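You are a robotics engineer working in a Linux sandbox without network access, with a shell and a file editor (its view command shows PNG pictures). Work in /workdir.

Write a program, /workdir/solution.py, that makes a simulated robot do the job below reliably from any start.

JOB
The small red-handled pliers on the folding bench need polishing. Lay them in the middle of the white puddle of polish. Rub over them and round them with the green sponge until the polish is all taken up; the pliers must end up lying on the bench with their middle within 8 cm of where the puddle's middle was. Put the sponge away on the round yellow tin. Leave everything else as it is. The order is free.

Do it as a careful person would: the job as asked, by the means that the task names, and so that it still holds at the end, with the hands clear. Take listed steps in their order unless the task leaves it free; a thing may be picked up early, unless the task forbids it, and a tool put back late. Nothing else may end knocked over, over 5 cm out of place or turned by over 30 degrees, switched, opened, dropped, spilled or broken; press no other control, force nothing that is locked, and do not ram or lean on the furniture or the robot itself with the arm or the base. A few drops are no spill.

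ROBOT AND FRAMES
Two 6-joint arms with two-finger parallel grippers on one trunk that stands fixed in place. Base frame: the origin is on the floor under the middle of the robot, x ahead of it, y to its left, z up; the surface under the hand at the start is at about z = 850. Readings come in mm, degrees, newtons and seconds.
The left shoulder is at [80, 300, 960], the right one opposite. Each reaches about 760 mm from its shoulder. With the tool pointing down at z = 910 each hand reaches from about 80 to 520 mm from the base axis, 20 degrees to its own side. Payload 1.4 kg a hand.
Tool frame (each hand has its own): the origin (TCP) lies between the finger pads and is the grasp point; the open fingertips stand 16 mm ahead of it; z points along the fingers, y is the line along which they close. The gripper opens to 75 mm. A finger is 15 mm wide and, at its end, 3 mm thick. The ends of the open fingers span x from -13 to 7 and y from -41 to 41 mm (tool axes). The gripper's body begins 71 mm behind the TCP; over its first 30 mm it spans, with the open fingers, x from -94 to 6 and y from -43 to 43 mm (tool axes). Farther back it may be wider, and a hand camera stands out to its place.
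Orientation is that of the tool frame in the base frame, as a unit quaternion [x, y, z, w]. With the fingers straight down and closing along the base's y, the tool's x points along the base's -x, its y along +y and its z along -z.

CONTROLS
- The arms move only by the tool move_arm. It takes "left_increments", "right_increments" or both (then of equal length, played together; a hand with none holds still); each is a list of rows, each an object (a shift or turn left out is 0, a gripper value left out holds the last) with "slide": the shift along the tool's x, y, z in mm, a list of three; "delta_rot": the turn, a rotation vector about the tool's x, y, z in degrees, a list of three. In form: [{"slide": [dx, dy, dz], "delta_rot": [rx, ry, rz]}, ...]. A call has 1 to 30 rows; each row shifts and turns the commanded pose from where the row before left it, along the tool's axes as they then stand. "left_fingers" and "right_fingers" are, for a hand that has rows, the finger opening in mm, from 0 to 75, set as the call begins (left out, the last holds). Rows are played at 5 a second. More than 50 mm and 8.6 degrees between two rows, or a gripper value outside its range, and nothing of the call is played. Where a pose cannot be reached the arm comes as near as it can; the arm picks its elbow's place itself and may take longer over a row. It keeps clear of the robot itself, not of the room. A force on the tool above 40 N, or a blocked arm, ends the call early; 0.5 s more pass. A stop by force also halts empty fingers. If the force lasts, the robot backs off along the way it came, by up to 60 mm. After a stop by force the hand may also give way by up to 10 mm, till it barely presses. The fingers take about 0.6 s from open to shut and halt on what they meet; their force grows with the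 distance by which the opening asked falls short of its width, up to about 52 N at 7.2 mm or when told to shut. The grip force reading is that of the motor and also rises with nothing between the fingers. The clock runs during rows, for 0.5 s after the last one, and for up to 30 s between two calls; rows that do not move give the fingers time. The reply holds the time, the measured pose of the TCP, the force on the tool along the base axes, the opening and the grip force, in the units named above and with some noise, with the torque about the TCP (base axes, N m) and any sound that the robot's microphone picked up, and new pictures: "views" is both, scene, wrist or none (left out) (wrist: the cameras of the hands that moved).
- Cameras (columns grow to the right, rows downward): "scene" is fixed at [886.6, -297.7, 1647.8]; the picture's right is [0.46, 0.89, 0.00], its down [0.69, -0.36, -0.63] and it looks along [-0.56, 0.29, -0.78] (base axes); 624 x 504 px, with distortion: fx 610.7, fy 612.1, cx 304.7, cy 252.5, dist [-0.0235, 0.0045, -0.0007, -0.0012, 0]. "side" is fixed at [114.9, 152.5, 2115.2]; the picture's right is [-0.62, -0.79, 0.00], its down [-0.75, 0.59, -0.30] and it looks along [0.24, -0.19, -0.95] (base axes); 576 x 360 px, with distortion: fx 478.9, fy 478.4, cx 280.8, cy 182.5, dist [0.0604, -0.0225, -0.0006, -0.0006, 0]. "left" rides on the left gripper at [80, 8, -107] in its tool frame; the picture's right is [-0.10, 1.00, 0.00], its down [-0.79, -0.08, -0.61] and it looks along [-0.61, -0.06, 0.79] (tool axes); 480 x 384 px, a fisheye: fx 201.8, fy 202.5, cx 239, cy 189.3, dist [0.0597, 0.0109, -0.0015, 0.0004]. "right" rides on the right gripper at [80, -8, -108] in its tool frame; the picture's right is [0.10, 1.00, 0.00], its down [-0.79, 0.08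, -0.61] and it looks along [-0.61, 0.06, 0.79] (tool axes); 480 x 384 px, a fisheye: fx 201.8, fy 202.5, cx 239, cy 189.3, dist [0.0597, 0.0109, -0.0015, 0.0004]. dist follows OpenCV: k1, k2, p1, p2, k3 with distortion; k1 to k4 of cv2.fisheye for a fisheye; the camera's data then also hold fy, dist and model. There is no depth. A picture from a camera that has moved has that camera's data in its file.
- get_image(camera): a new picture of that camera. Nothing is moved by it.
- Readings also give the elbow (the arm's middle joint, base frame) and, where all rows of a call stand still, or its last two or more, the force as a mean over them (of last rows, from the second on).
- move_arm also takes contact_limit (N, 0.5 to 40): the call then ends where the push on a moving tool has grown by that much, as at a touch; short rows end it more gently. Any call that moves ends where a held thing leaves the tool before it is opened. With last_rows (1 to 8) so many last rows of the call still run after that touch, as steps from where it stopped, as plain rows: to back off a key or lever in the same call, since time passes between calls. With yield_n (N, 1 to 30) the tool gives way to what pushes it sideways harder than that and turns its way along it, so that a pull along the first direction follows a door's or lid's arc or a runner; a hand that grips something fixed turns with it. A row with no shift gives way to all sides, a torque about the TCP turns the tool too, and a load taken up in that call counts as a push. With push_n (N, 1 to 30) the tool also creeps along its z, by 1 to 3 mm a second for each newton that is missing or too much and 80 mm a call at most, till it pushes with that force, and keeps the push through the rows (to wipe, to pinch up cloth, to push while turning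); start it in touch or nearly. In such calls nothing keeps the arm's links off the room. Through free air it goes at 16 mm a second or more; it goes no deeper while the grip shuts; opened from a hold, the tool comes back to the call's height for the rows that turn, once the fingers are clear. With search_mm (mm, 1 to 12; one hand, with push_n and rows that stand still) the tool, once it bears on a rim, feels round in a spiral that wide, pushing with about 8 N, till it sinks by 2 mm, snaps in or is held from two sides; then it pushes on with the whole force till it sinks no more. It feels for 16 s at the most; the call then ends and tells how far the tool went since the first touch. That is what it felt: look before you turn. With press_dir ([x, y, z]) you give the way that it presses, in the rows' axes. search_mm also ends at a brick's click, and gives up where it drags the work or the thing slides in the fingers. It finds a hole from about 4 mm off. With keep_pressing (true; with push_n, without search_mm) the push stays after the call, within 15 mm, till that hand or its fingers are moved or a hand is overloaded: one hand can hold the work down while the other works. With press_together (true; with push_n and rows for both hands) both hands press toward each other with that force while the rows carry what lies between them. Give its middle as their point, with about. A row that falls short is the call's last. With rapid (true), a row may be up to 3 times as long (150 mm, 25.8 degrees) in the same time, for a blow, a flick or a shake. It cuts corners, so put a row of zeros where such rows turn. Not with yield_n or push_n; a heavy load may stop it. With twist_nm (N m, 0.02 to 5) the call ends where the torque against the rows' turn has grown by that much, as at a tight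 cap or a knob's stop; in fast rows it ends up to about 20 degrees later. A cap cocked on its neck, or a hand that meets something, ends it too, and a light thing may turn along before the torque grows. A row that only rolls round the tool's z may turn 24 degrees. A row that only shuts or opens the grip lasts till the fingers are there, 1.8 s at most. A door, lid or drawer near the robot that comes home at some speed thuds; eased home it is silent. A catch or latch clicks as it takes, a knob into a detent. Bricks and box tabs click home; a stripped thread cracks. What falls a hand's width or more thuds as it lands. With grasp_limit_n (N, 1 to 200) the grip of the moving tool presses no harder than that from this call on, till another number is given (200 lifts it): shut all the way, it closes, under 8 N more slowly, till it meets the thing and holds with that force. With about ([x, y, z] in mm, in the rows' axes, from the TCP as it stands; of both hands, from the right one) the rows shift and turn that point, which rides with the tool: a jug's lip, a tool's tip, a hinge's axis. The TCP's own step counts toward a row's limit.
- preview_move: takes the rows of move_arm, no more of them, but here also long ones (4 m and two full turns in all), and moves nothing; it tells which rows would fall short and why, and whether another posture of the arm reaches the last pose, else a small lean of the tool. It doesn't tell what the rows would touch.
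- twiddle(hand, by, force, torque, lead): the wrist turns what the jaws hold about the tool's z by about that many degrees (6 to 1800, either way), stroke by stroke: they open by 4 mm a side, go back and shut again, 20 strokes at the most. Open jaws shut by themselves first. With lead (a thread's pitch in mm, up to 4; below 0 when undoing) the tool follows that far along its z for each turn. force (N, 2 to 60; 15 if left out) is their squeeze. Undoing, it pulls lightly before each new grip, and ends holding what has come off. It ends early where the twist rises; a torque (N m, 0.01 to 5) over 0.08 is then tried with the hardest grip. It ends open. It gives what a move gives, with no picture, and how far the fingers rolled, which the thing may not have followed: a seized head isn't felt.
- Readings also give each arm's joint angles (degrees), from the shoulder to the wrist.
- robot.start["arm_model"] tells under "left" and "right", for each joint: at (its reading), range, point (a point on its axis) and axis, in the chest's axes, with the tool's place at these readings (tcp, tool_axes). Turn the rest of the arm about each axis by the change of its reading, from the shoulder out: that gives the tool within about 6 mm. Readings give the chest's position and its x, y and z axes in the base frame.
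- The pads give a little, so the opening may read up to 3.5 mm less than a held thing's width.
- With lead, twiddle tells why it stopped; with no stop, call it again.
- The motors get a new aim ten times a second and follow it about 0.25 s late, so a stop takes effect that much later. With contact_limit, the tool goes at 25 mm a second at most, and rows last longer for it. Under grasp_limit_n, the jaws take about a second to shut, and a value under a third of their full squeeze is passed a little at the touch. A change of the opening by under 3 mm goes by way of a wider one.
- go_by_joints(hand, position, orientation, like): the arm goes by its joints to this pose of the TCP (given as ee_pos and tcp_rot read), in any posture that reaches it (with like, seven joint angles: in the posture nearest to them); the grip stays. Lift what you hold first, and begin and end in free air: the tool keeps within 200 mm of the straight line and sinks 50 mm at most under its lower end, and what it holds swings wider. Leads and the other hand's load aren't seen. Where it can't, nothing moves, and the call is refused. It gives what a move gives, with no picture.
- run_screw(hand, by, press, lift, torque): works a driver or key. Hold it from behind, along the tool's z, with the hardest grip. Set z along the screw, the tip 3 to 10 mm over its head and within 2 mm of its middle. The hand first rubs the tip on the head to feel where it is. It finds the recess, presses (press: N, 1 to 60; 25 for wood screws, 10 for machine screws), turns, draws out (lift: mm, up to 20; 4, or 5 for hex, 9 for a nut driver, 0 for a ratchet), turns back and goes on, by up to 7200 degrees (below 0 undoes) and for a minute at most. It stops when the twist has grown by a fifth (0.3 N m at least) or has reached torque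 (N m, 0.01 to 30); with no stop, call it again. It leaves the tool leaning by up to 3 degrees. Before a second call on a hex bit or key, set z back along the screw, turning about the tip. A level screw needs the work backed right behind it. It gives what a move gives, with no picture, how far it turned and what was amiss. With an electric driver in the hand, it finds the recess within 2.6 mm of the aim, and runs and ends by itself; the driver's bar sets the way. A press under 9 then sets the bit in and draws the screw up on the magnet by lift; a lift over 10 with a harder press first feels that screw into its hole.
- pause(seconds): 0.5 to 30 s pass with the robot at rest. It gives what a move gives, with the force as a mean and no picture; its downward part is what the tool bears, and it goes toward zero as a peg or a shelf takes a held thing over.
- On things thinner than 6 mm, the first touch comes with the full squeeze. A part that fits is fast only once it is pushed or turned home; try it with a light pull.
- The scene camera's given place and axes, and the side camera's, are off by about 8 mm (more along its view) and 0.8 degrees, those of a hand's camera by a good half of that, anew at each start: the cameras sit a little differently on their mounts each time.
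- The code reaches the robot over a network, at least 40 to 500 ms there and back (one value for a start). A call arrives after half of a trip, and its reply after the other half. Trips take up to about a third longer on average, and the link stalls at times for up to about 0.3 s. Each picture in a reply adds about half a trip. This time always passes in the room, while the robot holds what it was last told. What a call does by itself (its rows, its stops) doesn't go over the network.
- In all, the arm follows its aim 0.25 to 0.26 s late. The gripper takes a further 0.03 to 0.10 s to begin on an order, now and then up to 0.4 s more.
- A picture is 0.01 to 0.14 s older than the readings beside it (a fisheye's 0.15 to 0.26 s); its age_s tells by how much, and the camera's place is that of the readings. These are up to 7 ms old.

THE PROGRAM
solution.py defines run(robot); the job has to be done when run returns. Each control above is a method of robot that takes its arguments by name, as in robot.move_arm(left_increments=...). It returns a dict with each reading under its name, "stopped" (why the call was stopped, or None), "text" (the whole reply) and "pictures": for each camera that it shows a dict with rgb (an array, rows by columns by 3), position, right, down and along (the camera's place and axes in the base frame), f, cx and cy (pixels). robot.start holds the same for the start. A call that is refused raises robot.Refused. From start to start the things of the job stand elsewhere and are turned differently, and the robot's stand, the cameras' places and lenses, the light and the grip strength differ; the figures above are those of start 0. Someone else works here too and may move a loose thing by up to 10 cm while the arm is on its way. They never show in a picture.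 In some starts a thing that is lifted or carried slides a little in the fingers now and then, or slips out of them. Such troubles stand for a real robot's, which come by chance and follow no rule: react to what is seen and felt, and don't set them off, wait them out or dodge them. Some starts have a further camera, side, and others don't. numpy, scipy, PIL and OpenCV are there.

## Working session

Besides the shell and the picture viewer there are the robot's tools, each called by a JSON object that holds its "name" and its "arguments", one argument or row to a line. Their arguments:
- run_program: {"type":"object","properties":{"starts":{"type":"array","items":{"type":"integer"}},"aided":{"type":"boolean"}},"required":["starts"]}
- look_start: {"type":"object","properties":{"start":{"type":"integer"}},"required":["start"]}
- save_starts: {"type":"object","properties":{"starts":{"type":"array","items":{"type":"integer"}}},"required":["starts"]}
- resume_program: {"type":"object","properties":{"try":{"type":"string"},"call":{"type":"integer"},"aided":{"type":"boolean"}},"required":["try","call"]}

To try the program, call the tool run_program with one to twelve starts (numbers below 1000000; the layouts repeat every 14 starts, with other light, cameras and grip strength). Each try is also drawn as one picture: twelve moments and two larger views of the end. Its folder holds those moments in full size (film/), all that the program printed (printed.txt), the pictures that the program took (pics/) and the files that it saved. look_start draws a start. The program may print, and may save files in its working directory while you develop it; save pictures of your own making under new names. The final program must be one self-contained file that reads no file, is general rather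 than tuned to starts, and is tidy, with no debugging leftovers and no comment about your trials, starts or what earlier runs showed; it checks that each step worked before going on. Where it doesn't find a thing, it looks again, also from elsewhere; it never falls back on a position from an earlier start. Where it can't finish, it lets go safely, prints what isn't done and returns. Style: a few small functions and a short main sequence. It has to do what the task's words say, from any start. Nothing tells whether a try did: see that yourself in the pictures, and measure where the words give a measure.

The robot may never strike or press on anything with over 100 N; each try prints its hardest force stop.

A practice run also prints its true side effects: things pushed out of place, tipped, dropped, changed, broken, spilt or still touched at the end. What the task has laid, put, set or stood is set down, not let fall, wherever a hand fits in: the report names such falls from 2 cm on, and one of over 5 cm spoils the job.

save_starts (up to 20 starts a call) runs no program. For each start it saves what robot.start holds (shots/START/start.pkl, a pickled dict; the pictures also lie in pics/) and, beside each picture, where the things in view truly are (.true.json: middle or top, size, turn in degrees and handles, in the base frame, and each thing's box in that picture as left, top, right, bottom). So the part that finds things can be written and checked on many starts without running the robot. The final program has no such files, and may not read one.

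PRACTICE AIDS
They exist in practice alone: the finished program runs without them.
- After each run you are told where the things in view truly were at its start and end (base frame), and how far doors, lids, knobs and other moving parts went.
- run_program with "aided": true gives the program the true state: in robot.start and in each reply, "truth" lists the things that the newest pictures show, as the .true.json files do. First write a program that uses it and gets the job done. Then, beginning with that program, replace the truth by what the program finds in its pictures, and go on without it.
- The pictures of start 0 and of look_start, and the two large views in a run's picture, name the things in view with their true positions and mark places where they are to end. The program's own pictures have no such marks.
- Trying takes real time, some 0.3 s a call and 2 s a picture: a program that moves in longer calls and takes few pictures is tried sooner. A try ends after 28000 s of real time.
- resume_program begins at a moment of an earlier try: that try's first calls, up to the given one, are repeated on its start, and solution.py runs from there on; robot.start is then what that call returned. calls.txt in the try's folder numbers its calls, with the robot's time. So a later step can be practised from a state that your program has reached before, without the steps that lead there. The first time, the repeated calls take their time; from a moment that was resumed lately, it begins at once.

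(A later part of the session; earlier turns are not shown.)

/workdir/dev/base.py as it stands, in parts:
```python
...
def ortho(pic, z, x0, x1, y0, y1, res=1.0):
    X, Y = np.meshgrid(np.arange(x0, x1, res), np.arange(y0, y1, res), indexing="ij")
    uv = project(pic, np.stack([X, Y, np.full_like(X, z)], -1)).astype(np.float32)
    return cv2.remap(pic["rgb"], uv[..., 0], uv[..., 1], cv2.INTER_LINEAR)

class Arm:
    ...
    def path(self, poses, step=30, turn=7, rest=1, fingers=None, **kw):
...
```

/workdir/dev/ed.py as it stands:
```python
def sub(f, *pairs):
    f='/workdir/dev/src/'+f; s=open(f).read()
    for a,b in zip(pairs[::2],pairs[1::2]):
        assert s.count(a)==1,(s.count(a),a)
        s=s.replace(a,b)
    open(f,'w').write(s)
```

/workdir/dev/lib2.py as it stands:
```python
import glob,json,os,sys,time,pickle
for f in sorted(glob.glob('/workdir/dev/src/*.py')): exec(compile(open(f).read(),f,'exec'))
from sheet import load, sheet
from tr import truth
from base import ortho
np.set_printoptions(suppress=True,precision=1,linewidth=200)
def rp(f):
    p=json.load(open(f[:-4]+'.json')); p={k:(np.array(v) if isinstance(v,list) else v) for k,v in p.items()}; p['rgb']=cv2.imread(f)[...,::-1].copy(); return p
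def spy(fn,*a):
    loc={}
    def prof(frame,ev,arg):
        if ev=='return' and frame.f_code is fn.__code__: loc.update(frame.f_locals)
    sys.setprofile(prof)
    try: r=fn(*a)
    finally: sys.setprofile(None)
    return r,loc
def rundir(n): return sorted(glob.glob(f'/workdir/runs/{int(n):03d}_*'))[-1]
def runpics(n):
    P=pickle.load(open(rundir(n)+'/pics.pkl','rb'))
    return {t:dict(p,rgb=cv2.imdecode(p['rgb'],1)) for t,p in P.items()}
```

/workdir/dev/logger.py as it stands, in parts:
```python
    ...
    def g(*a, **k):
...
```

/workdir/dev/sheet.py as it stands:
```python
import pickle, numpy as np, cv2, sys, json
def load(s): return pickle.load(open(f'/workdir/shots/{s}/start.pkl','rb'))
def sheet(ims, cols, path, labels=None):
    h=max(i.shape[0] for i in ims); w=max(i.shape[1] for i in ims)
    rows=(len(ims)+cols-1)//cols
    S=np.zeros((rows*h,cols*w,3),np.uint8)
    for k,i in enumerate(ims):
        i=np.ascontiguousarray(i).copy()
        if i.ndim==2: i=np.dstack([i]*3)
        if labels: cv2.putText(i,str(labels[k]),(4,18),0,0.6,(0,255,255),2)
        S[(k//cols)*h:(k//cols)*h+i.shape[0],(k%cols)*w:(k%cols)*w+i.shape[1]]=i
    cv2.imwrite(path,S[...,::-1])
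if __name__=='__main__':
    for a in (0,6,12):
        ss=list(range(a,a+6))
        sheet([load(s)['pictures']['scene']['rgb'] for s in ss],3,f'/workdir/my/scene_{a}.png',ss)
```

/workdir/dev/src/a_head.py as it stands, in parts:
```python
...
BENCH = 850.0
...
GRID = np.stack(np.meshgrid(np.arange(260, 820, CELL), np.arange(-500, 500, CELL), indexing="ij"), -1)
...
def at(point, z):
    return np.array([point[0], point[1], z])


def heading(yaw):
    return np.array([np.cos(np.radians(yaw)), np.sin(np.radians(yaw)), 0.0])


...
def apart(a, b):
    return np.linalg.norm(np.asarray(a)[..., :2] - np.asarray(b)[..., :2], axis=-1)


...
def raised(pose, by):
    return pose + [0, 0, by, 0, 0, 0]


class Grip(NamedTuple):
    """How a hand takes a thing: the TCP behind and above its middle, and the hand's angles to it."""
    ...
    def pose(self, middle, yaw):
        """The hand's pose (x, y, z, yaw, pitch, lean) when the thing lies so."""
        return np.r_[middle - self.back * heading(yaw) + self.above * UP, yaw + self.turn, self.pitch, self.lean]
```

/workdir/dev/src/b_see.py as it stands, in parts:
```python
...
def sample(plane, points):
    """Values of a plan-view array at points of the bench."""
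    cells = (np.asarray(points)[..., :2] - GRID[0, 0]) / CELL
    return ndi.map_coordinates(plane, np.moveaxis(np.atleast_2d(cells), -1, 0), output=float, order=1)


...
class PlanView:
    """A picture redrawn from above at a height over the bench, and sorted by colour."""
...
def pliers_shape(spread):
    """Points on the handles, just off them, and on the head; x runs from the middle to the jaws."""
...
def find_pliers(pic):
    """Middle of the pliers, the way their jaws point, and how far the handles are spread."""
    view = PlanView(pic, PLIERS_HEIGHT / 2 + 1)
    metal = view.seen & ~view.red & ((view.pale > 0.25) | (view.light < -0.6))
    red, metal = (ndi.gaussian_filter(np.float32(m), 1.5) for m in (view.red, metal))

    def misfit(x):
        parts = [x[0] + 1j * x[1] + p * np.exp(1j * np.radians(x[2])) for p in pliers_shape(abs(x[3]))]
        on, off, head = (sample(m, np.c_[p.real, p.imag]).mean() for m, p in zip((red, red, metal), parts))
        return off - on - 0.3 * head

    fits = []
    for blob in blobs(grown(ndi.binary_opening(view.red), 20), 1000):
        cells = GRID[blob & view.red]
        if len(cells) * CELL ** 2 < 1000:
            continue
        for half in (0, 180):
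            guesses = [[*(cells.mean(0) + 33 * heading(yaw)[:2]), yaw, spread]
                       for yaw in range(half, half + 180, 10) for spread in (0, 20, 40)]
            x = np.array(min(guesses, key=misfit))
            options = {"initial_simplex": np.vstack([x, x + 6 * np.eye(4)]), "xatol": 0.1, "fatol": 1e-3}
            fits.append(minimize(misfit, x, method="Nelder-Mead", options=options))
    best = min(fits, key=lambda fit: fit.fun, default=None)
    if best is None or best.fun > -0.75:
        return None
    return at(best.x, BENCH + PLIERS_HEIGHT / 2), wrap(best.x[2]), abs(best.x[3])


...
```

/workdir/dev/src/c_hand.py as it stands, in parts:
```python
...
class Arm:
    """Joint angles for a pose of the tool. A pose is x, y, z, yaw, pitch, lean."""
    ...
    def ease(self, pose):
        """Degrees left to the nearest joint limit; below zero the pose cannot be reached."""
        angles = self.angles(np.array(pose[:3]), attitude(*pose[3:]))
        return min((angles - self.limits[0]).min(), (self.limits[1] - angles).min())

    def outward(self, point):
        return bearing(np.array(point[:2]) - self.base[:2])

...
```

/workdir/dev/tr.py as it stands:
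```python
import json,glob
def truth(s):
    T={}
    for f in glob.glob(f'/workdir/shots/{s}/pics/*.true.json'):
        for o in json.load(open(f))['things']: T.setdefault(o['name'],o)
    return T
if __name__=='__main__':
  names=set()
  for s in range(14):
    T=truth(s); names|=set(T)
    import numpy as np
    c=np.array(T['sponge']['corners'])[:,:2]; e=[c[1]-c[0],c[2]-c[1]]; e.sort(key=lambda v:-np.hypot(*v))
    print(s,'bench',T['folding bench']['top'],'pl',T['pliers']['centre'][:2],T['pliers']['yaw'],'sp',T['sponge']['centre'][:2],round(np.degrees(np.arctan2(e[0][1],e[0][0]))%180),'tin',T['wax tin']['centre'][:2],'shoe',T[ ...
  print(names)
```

View /workdir/my/a.png

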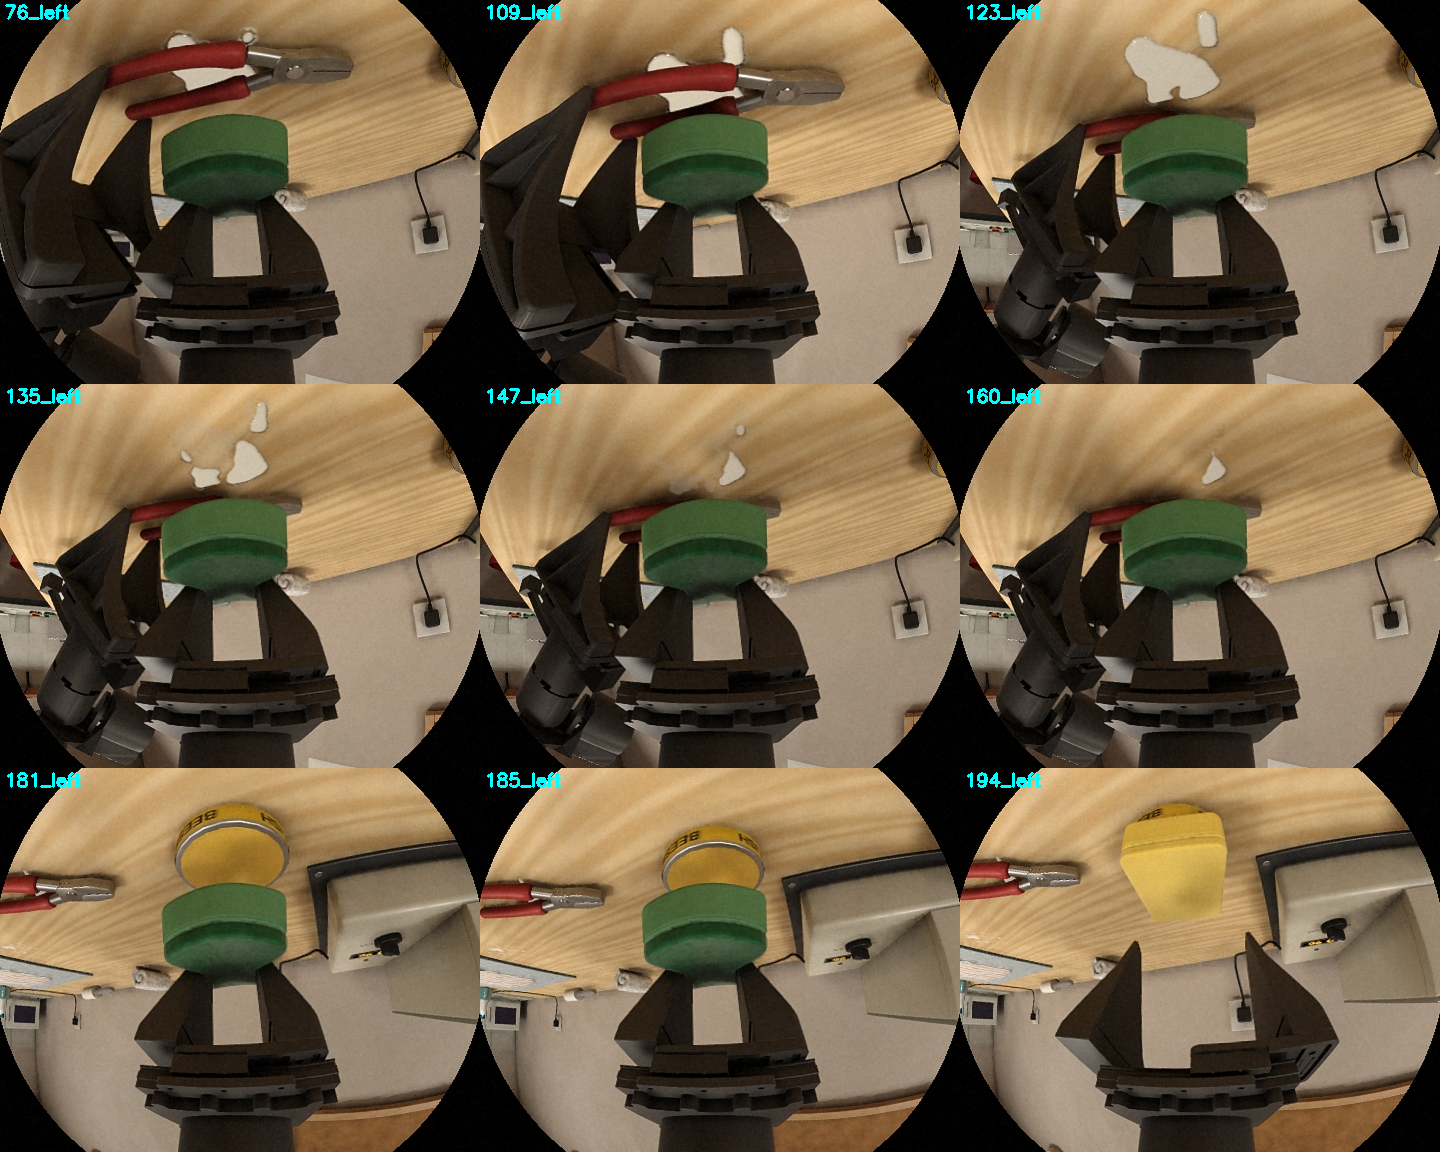

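View /workdir/my/b.png

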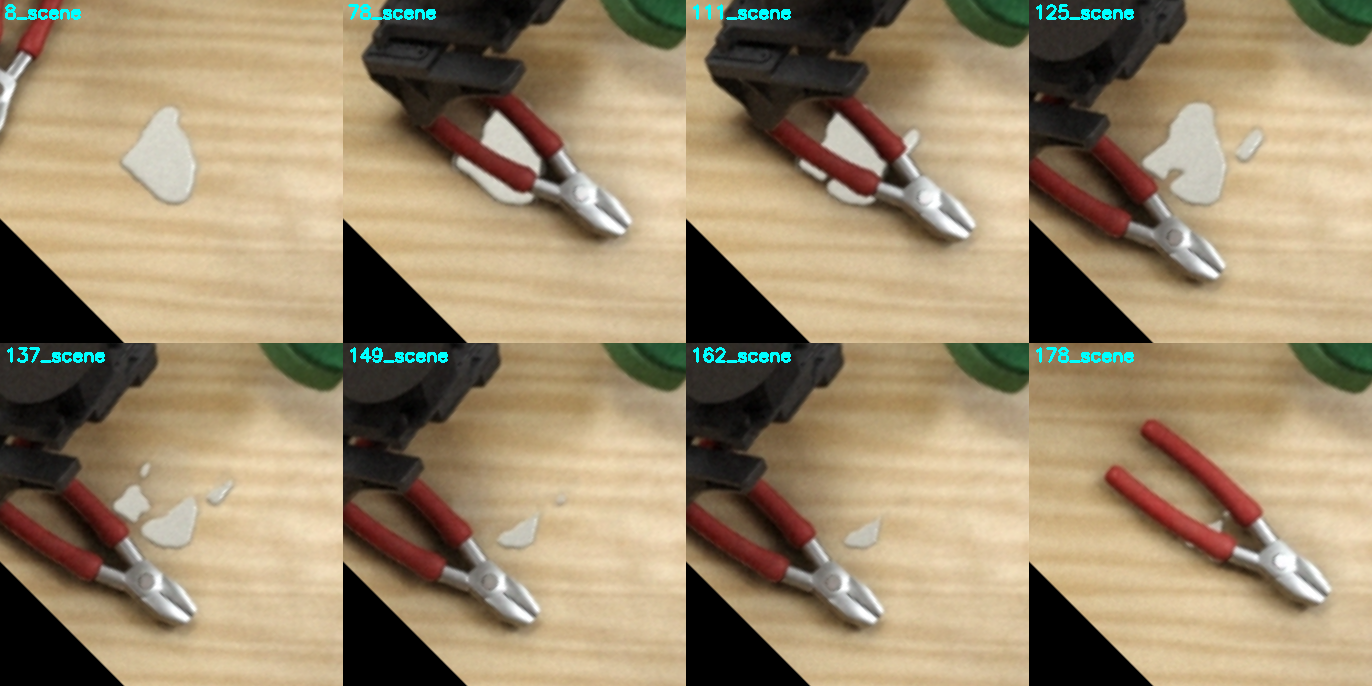

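```bash
cd /workdir/dev; ls ../runs/009_start3/film ../runs/005_start3/film; python3 - <<'EOF'
from lib2 import *
P=runpics(9)
for t,pts in {'194_left':[(200,70),(215,110),(235,125),(200,52),(225,38),(120,40),(330,40),(140,130)],'181_left':[(230,85),(255,90),(240,40),(120,40)]}.items():
    p=P[t]; g=PlanView(p).gain; im=cv2.GaussianBlur(p['rgb'].astype(np.float32),(0,0),1.5)*g
    print(t,g.round(2))
    for u,v in pts: c=im[v,u]; print((u,v),c,'%.2f %.2f'%(c[1]/c[0],c[2]/c[1]))
ims=[]
for n in (2,3,4,5,9):
    fs=sorted(glob.glob(rundir(n)+'/film/*.png')); ims.append(cv2.resize(cv2.imread(fs[11])[...,::-1],(480,384)))
sheet(ims,3,'/workdir/my/a.png',['2','3','4','5','9'])
for s in range(14):
    T=truth(s); print(s,{k:(v.get('centre'),v.get('yaw')) for k,v in T.items() if k in('pliers','sponge','wax tin','shoe dryer dial')})
EOF
```

```text
../runs/005_start3/film:
00_0s.png
01_11s.png
02_25s.png
03_30s.png
04_42s.png
05_54s.png
06_64s.png
07_74s.png
08_82s.png
09_87s.png
10_100s.png
11_108s.png

../runs/009_start3/film:
00_0s.png
01_9s.png
02_21s.png
03_45s.png
04_66s.png
05_89s.png
06_114s.png
07_142s.png
08_176s.png
09_212s.png
10_258s.png
11_310s.png
194_left [1.1 1.1 1.1]
(200, 70) [226.2 181.   75.8] 0.80 0.42
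(215, 110) [244.7 201.6 103.2] 0.82 0.51
(235, 125) [195.8 157.7  75. ] 0.81 0.48
(200, 52) [219.1 167.9  64.3] 0.77 0.38
(225, 38) [182.  130.7  35.1] 0.72 0.27
(120, 40) [243.3 202.4 153.6] 0.83 0.76
(330, 40) [228.9 186.7 135.5] 0.82 0.73
(140, 130) [199.8 159.1 110.7] 0.80 0.70
181_left [1.3 1.2 1.2]
(230, 85) [195.4 141.5  47.5] 0.72 0.34
(255, 90) [188.7 133.1  44.4] 0.71 0.33
(240, 40) [207.2 149.8  31.4] 0.72 0.21
(120, 40) [262.1 214.4 155.7] 0.82 0.73
0 {'pliers': ([454.0, -261.0, 858.0], 3.0), 'sponge': ([462.0, 93.0, 866.0], None), 'wax tin': ([687.0, 18.0, 859.0], 64.0), 'shoe dryer dial': ([788.0, 155.0, 914.0], None)}
1 {'pliers': ([404.0, -184.0, 858.0], -166.0), 'sponge': ([474.0, 156.0, 866.0], None), 'wax tin': ([594.0, 300.0, 859.0], 160.0), 'shoe dryer dial': ([738.0, 305.0, 914.0], None)}
2 {'pliers': ([525.0, -188.0, 858.0], 39.0), 'sponge': ([381.0, 97.0, 866.0], None), 'wax tin': ([613.0, 244.0, 859.0], -37.0), 'shoe dryer dial': ([738.0, 305.0, 914.0], None)}
3 {'pliers': ([428.0, -176.0, 858.0], -18.0), 'sponge': ([433.0, 175.0, 866.0], None), 'wax tin': ([613.0, 130.0, 859.0], 59.0), 'shoe dryer dial': ([738.0, 255.0, 914.0], None)}
4 {'pliers': ([504.0, -169.0, 858.0], -20.0), 'sponge': ([389.0, 161.0, 866.0], None), 'wax tin': ([569.0, 119.0, 859.0], 100.0), 'shoe dryer dial': ([738.0, 255.0, 914.0], None)}
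5 {'pliers': ([425.0, -103.0, 858.0], -100.0), 'sponge': ([431.0, 83.0, 866.0], None), 'wax tin': ([515.0, 200.0, 859.0], 6.0), 'shoe dryer dial': ([738.0, 255.0, 914.0], None)}
6 {'pliers': ([446.0, -265.0, 858.0], -167.0), 'sponge': ([395.0, 20.0, 866.0], None), 'wax tin': ([545.0, 241.0, 859.0], 117.0), 'shoe dryer dial': ([738.0, 305.0, 914.0], None)}
7 {'pliers': ([433.0, -94.0, 858.0], 2.0), 'sponge': ([483.0, 139.0, 866.0], None), 'wax tin': ([684.0, 131.0, 859.0], 46.0), 'shoe dryer dial': ([738.0, 305.0, 914.0], None)}
8 {'pliers': ([494.0, -184.0, 858.0], 92.0), 'sponge': ([436.0, 196.0, 866.0], None), 'wax tin': ([570.0, 276.0, 859.0], 26.0), 'shoe dryer dial': ([788.0, 305.0, 914.0], None)}
9 {'pliers': ([548.0, -188.0, 858.0], -116.0), 'sponge': ([507.0, 209.0, 866.0], None), 'wax tin': ([561.0, 339.0, 859.0], 59.0), 'shoe dryer dial': ([738.0, 355.0, 914.0], None)}
10 {'pliers': ([403.0, -222.0, 858.0], -166.0), 'sponge': ([409.0, 110.0, 866.0], None), 'wax tin': ([682.0, 118.0, 859.0], -103.0), 'shoe dryer dial': ([738.0, 255.0, 914.0], None)}
11 {'pliers': ([585.0, -230.0, 858.0], 91.0), 'sponge': ([462.0, 255.0, 866.0], None), 'wax tin': ([636.0, 168.0, 859.0], 155.0), 'shoe dryer dial': ([738.0, 305.0, 914.0], None)}
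12 {'pliers': ([409.0, -93.0, 858.0], -79.0), 'sponge': ([396.0, 189.0, 866.0], None), 'wax tin': ([638.0, 195.0, 859.0], -8.0), 'shoe dryer dial': ([738.0, 305.0, 914.0], None)}
13 {'pliers': ([532.0, -227.0, 858.0], 36.0), 'sponge': ([424.0, 138.0, 866.0], None), 'wax tin': ([688.0, 138.0, 859.0], -31.0), 'shoe dryer dial': ([738.0, 255.0, 914.0], None)}
```

View /workdir/my/a.png

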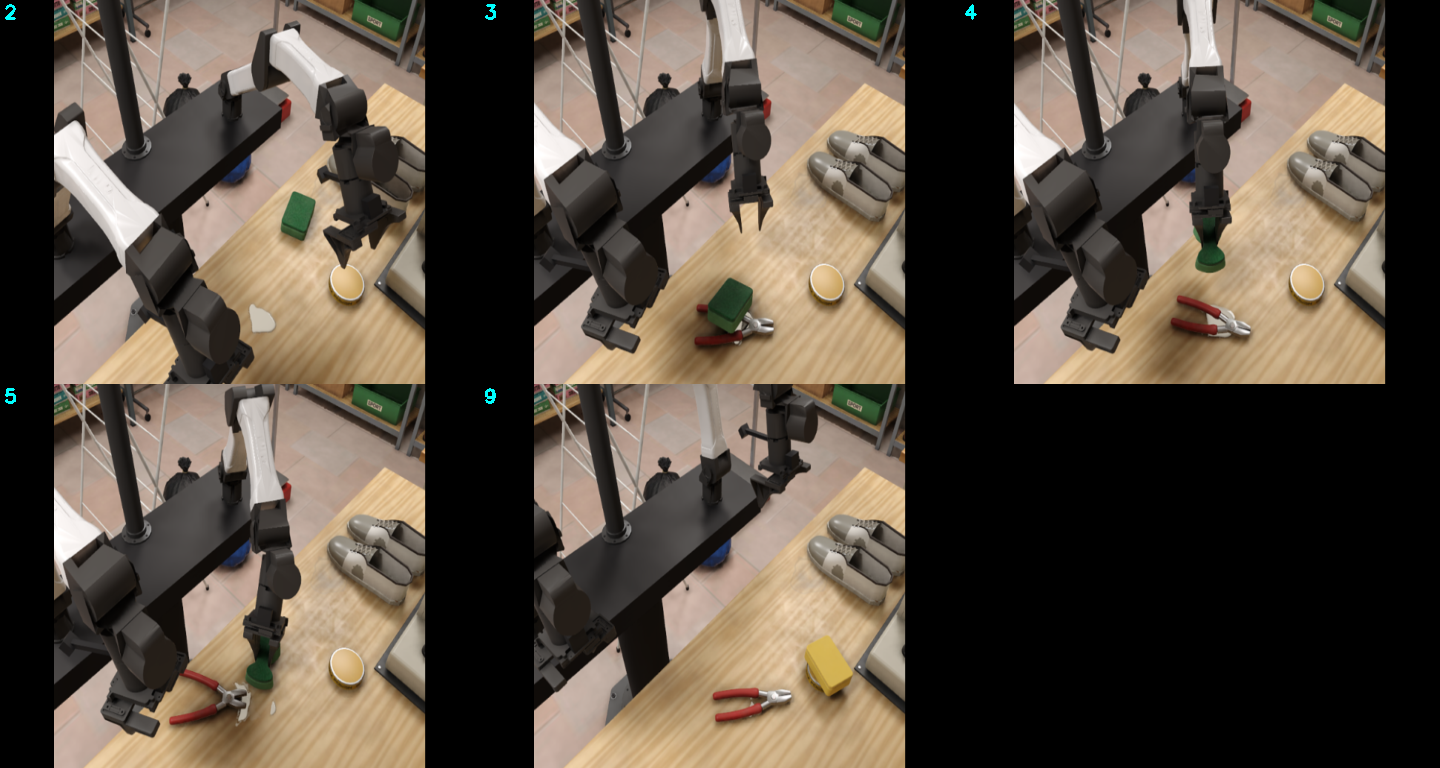

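```bash
cd /workdir/dev; cat > /tmp/e.py <<'EOF'
import sys; sys.path.insert(0,'/workdir/dev')
from ed import sub
sub('b_see.py','''    def misfit(x):
        parts = [x[0] + 1j * x[1] + p * np.exp(1j * np.radians(x[2])) for p in pliers_shape(abs(x[3]))]
        on, off, head = (sample(m, np.c_[p.real, p.imag]).mean() for m, p in zip((red, red, metal), parts))
        return off - on - 0.3 * head
''','''    camera = pic["position"]
    hand = pic.get("tcp", camera)

    def shown(points, droop):
        """Where points show in the view when the camera's hand droops about its TCP."""
        rise = np.radians(droop) * (points - hand[:2]) @ (hand - camera)[:2] / (apart(hand, camera) + 1e-9)
        return points + (points - camera[:2]) * rise[:, None] / (camera[2] - BENCH)

    def misfit(x):
        parts = [x[0] + 1j * x[1] + p * np.exp(1j * np.radians(x[2])) for p in pliers_shape(abs(x[3]))]
        on, off, head = (sample(m, shown(np.c_[p.real, p.imag], x[4])).mean() for m, p in zip((red, red, metal), parts))
        return off - on - 0.3 * head + (x[4] / 40) ** 2
''','yaw, spread]\n','yaw, spread, 0]\n','6 * np.eye(4)','5 * np.eye(5)')
EOF
python3 /tmp/e.py; python3 - <<'EOF'
from lib2 import *
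P=runpics(9)
for t,tcp,tr in (('23_right',(431.7,-169.6,935.5),(428,-176,-18)),('25_right',(418.5,-166,907.8),(428,-176,-18)),('42_right',(512.6,-67.5,919),(525,-57,54)),('64_right',None,(525,-57,54)),('67_right',None,(525,-57,54))):
    p=P[t]
    if tcp is None:
        import re
        l=[l for l in open(rundir(9)+'/log.txt') if 'look' in l and t in l][0]
        a=np.array(re.search(r'aim \[([^\]]*)',l).group(1).split(),float)[:3]+np.array(re.search(r'lag \[([^\]]*)',l).group(1).split(),float); tcp=a
    t0=time.time(); r,loc=spy(find_pliers,dict(p,tcp=np.array(tcp)))
    print(t,find_pliers(p)[:2],loc['best'].x,round(loc['best'].fun,2),tr)
st=load(0)
H=Arm(st,'right');L=Arm(st,'left')
for pud in ((570,-160),(570,-10),(520,40),(520,-10),(520,-60)):
    ry=L.outward(pud); ly=ry+90
    for pitch in (30,35,40):
        g=Grip(52,7,0,pitch)
        print(pud,pitch,[round(H.ease(raised(g.pose(at(pud,858)+a*heading(ly)+c*heading(ry),ly),h))) for a,c in ((0,0),(-30,110),(-70,105),(-110,100)) for h in (0,40)])
EOF
```

```text
23_right (array([ 430.2, -168.1,  858. ]), np.float64(-21.296064570617887)) [ 432.4 -169.   339.2   -0.    -4.9] -1.09 (428, -176, -18)
25_right (array([ 428.4, -167.3,  858. ]), np.float64(-21.059504117951633)) [ 428.8 -167.4  339.2    0.    -2.1] -1.09 (428, -176, -18)
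42_right (array([513.1, -53.9, 858. ]), np.float64(50.52809270316294)) [513.1 -53.8  50.9   0.   -1.1] -1.08 (525, -57, 54)
64_right (array([510.1, -57.9, 858. ]), np.float64(50.72972660930694)) [511.3 -55.9  51.    0.   -1. ] -1.09 (525, -57, 54)
67_right (array([507.9, -64.4, 858. ]), np.float64(50.910149481142355)) [507.4 -64.2  51.6  -0.   -5.2] -1.05 (525, -57, 54)
(570, -160) 30 [53, 45, 33, 24, 41, 32, 43, 35]
(570, -160) 35 [60, 52, 41, 34, 47, 39, 48, 40]
(570, -160) 40 [63, 60, 48, 42, 53, 45, 53, 46]
(570, -10) 30 [39, 31, -12, -19, 25, 13, 40, 31]
(570, -10) 35 [48, 42, 12, -10, 35, 26, 46, 38]
(570, -10) 40 [56, 51, 27, 17, 43, 36, 53, 45]
(520, 40) 30 [49, 42, 26, 14, 44, 35, 48, 40]
(520, 40) 35 [58, 52, 37, 29, 52, 44, 55, 47]
(520, 40) 40 [65, 60, 46, 39, 59, 52, 59, 54]
(520, -10) 30 [55, 47, 42, 35, 48, 40, 52, 43]
(520, -10) 35 [64, 56, 50, 44, 56, 48, 58, 50]
(520, -10) 40 [69, 64, 57, 52, 60, 55, 58, 56]
(520, -60) 30 [58, 50, 47, 39, 51, 43, 53, 45]
(520, -60) 35 [66, 58, 55, 47, 57, 49, 59, 51]
(520, -60) 40 [68, 66, 61, 54, 59, 56, 57, 56]
```

```bash
cd /workdir/dev; python3 - <<'EOF'
from lib2 import *
P=runpics(9); ims=[]
L=(('23_right',(428,-176,-18)),('25_right',(428,-176,-18)),('42_right',(525,-57,54)),('64_right',(525,-57,54)),('67_right',(525,-57,54)),('60_scene',(525,-57,54)))
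for t,tr in L:
    p=P[t]; v=PlanView(p,9); r=find_pliers(p)
    pts=GRID[ndi.binary_opening(v.red)&(apart(GRID,tr)<130)]-tr[:2]
    a=pts@heading(tr[2])[:2]; c=pts@heading(tr[2]+90)[:2]
    print(t,'red along',np.percentile(a,[0.5,99.5]),'across',np.percentile(c,[0.5,99.5]),'cam',p['position'])
    im=ortho(p,859,tr[0]-120,tr[0]+120,tr[1]-120,tr[1]+120,0.6).copy()
    for s,col in zip(pliers_shape(0),((0,255,0),(0,0,255),(0,255,255))):
        for q in s*np.exp(1j*np.radians(tr[2])): cv2.circle(im,(int((q.imag+120)/.6),int((q.real+120)/.6)),2,col,-1)
    ims.append(im)
sheet(ims,3,'/workdir/my/a.png',[l[0] for l in L])
EOF
```

```text
23_right red along [-77.5  17.1] across [-15.9  38.5] cam [ 311.4 -139.3  987.9]
25_right red along [-86.9  17.1] across [-15.5  38.3] cam [ 299.7 -129.1  959. ]
42_right red along [-91.3  16. ] across [-12.5  42.2] cam [ 443.5 -169.7  973.5]
64_right red along [-95.7  11.1] across [-12.   42.2] cam [ 430.2 -219.3  966.7]
67_right red along [-102.1    6.4] across [-13.1  38.1] cam [ 397.6 -214.2  934.7]
60_scene red along [-81.9  17.9] across [-34.9  20.8] cam [ 775.3 -389.3 1599.1]
```

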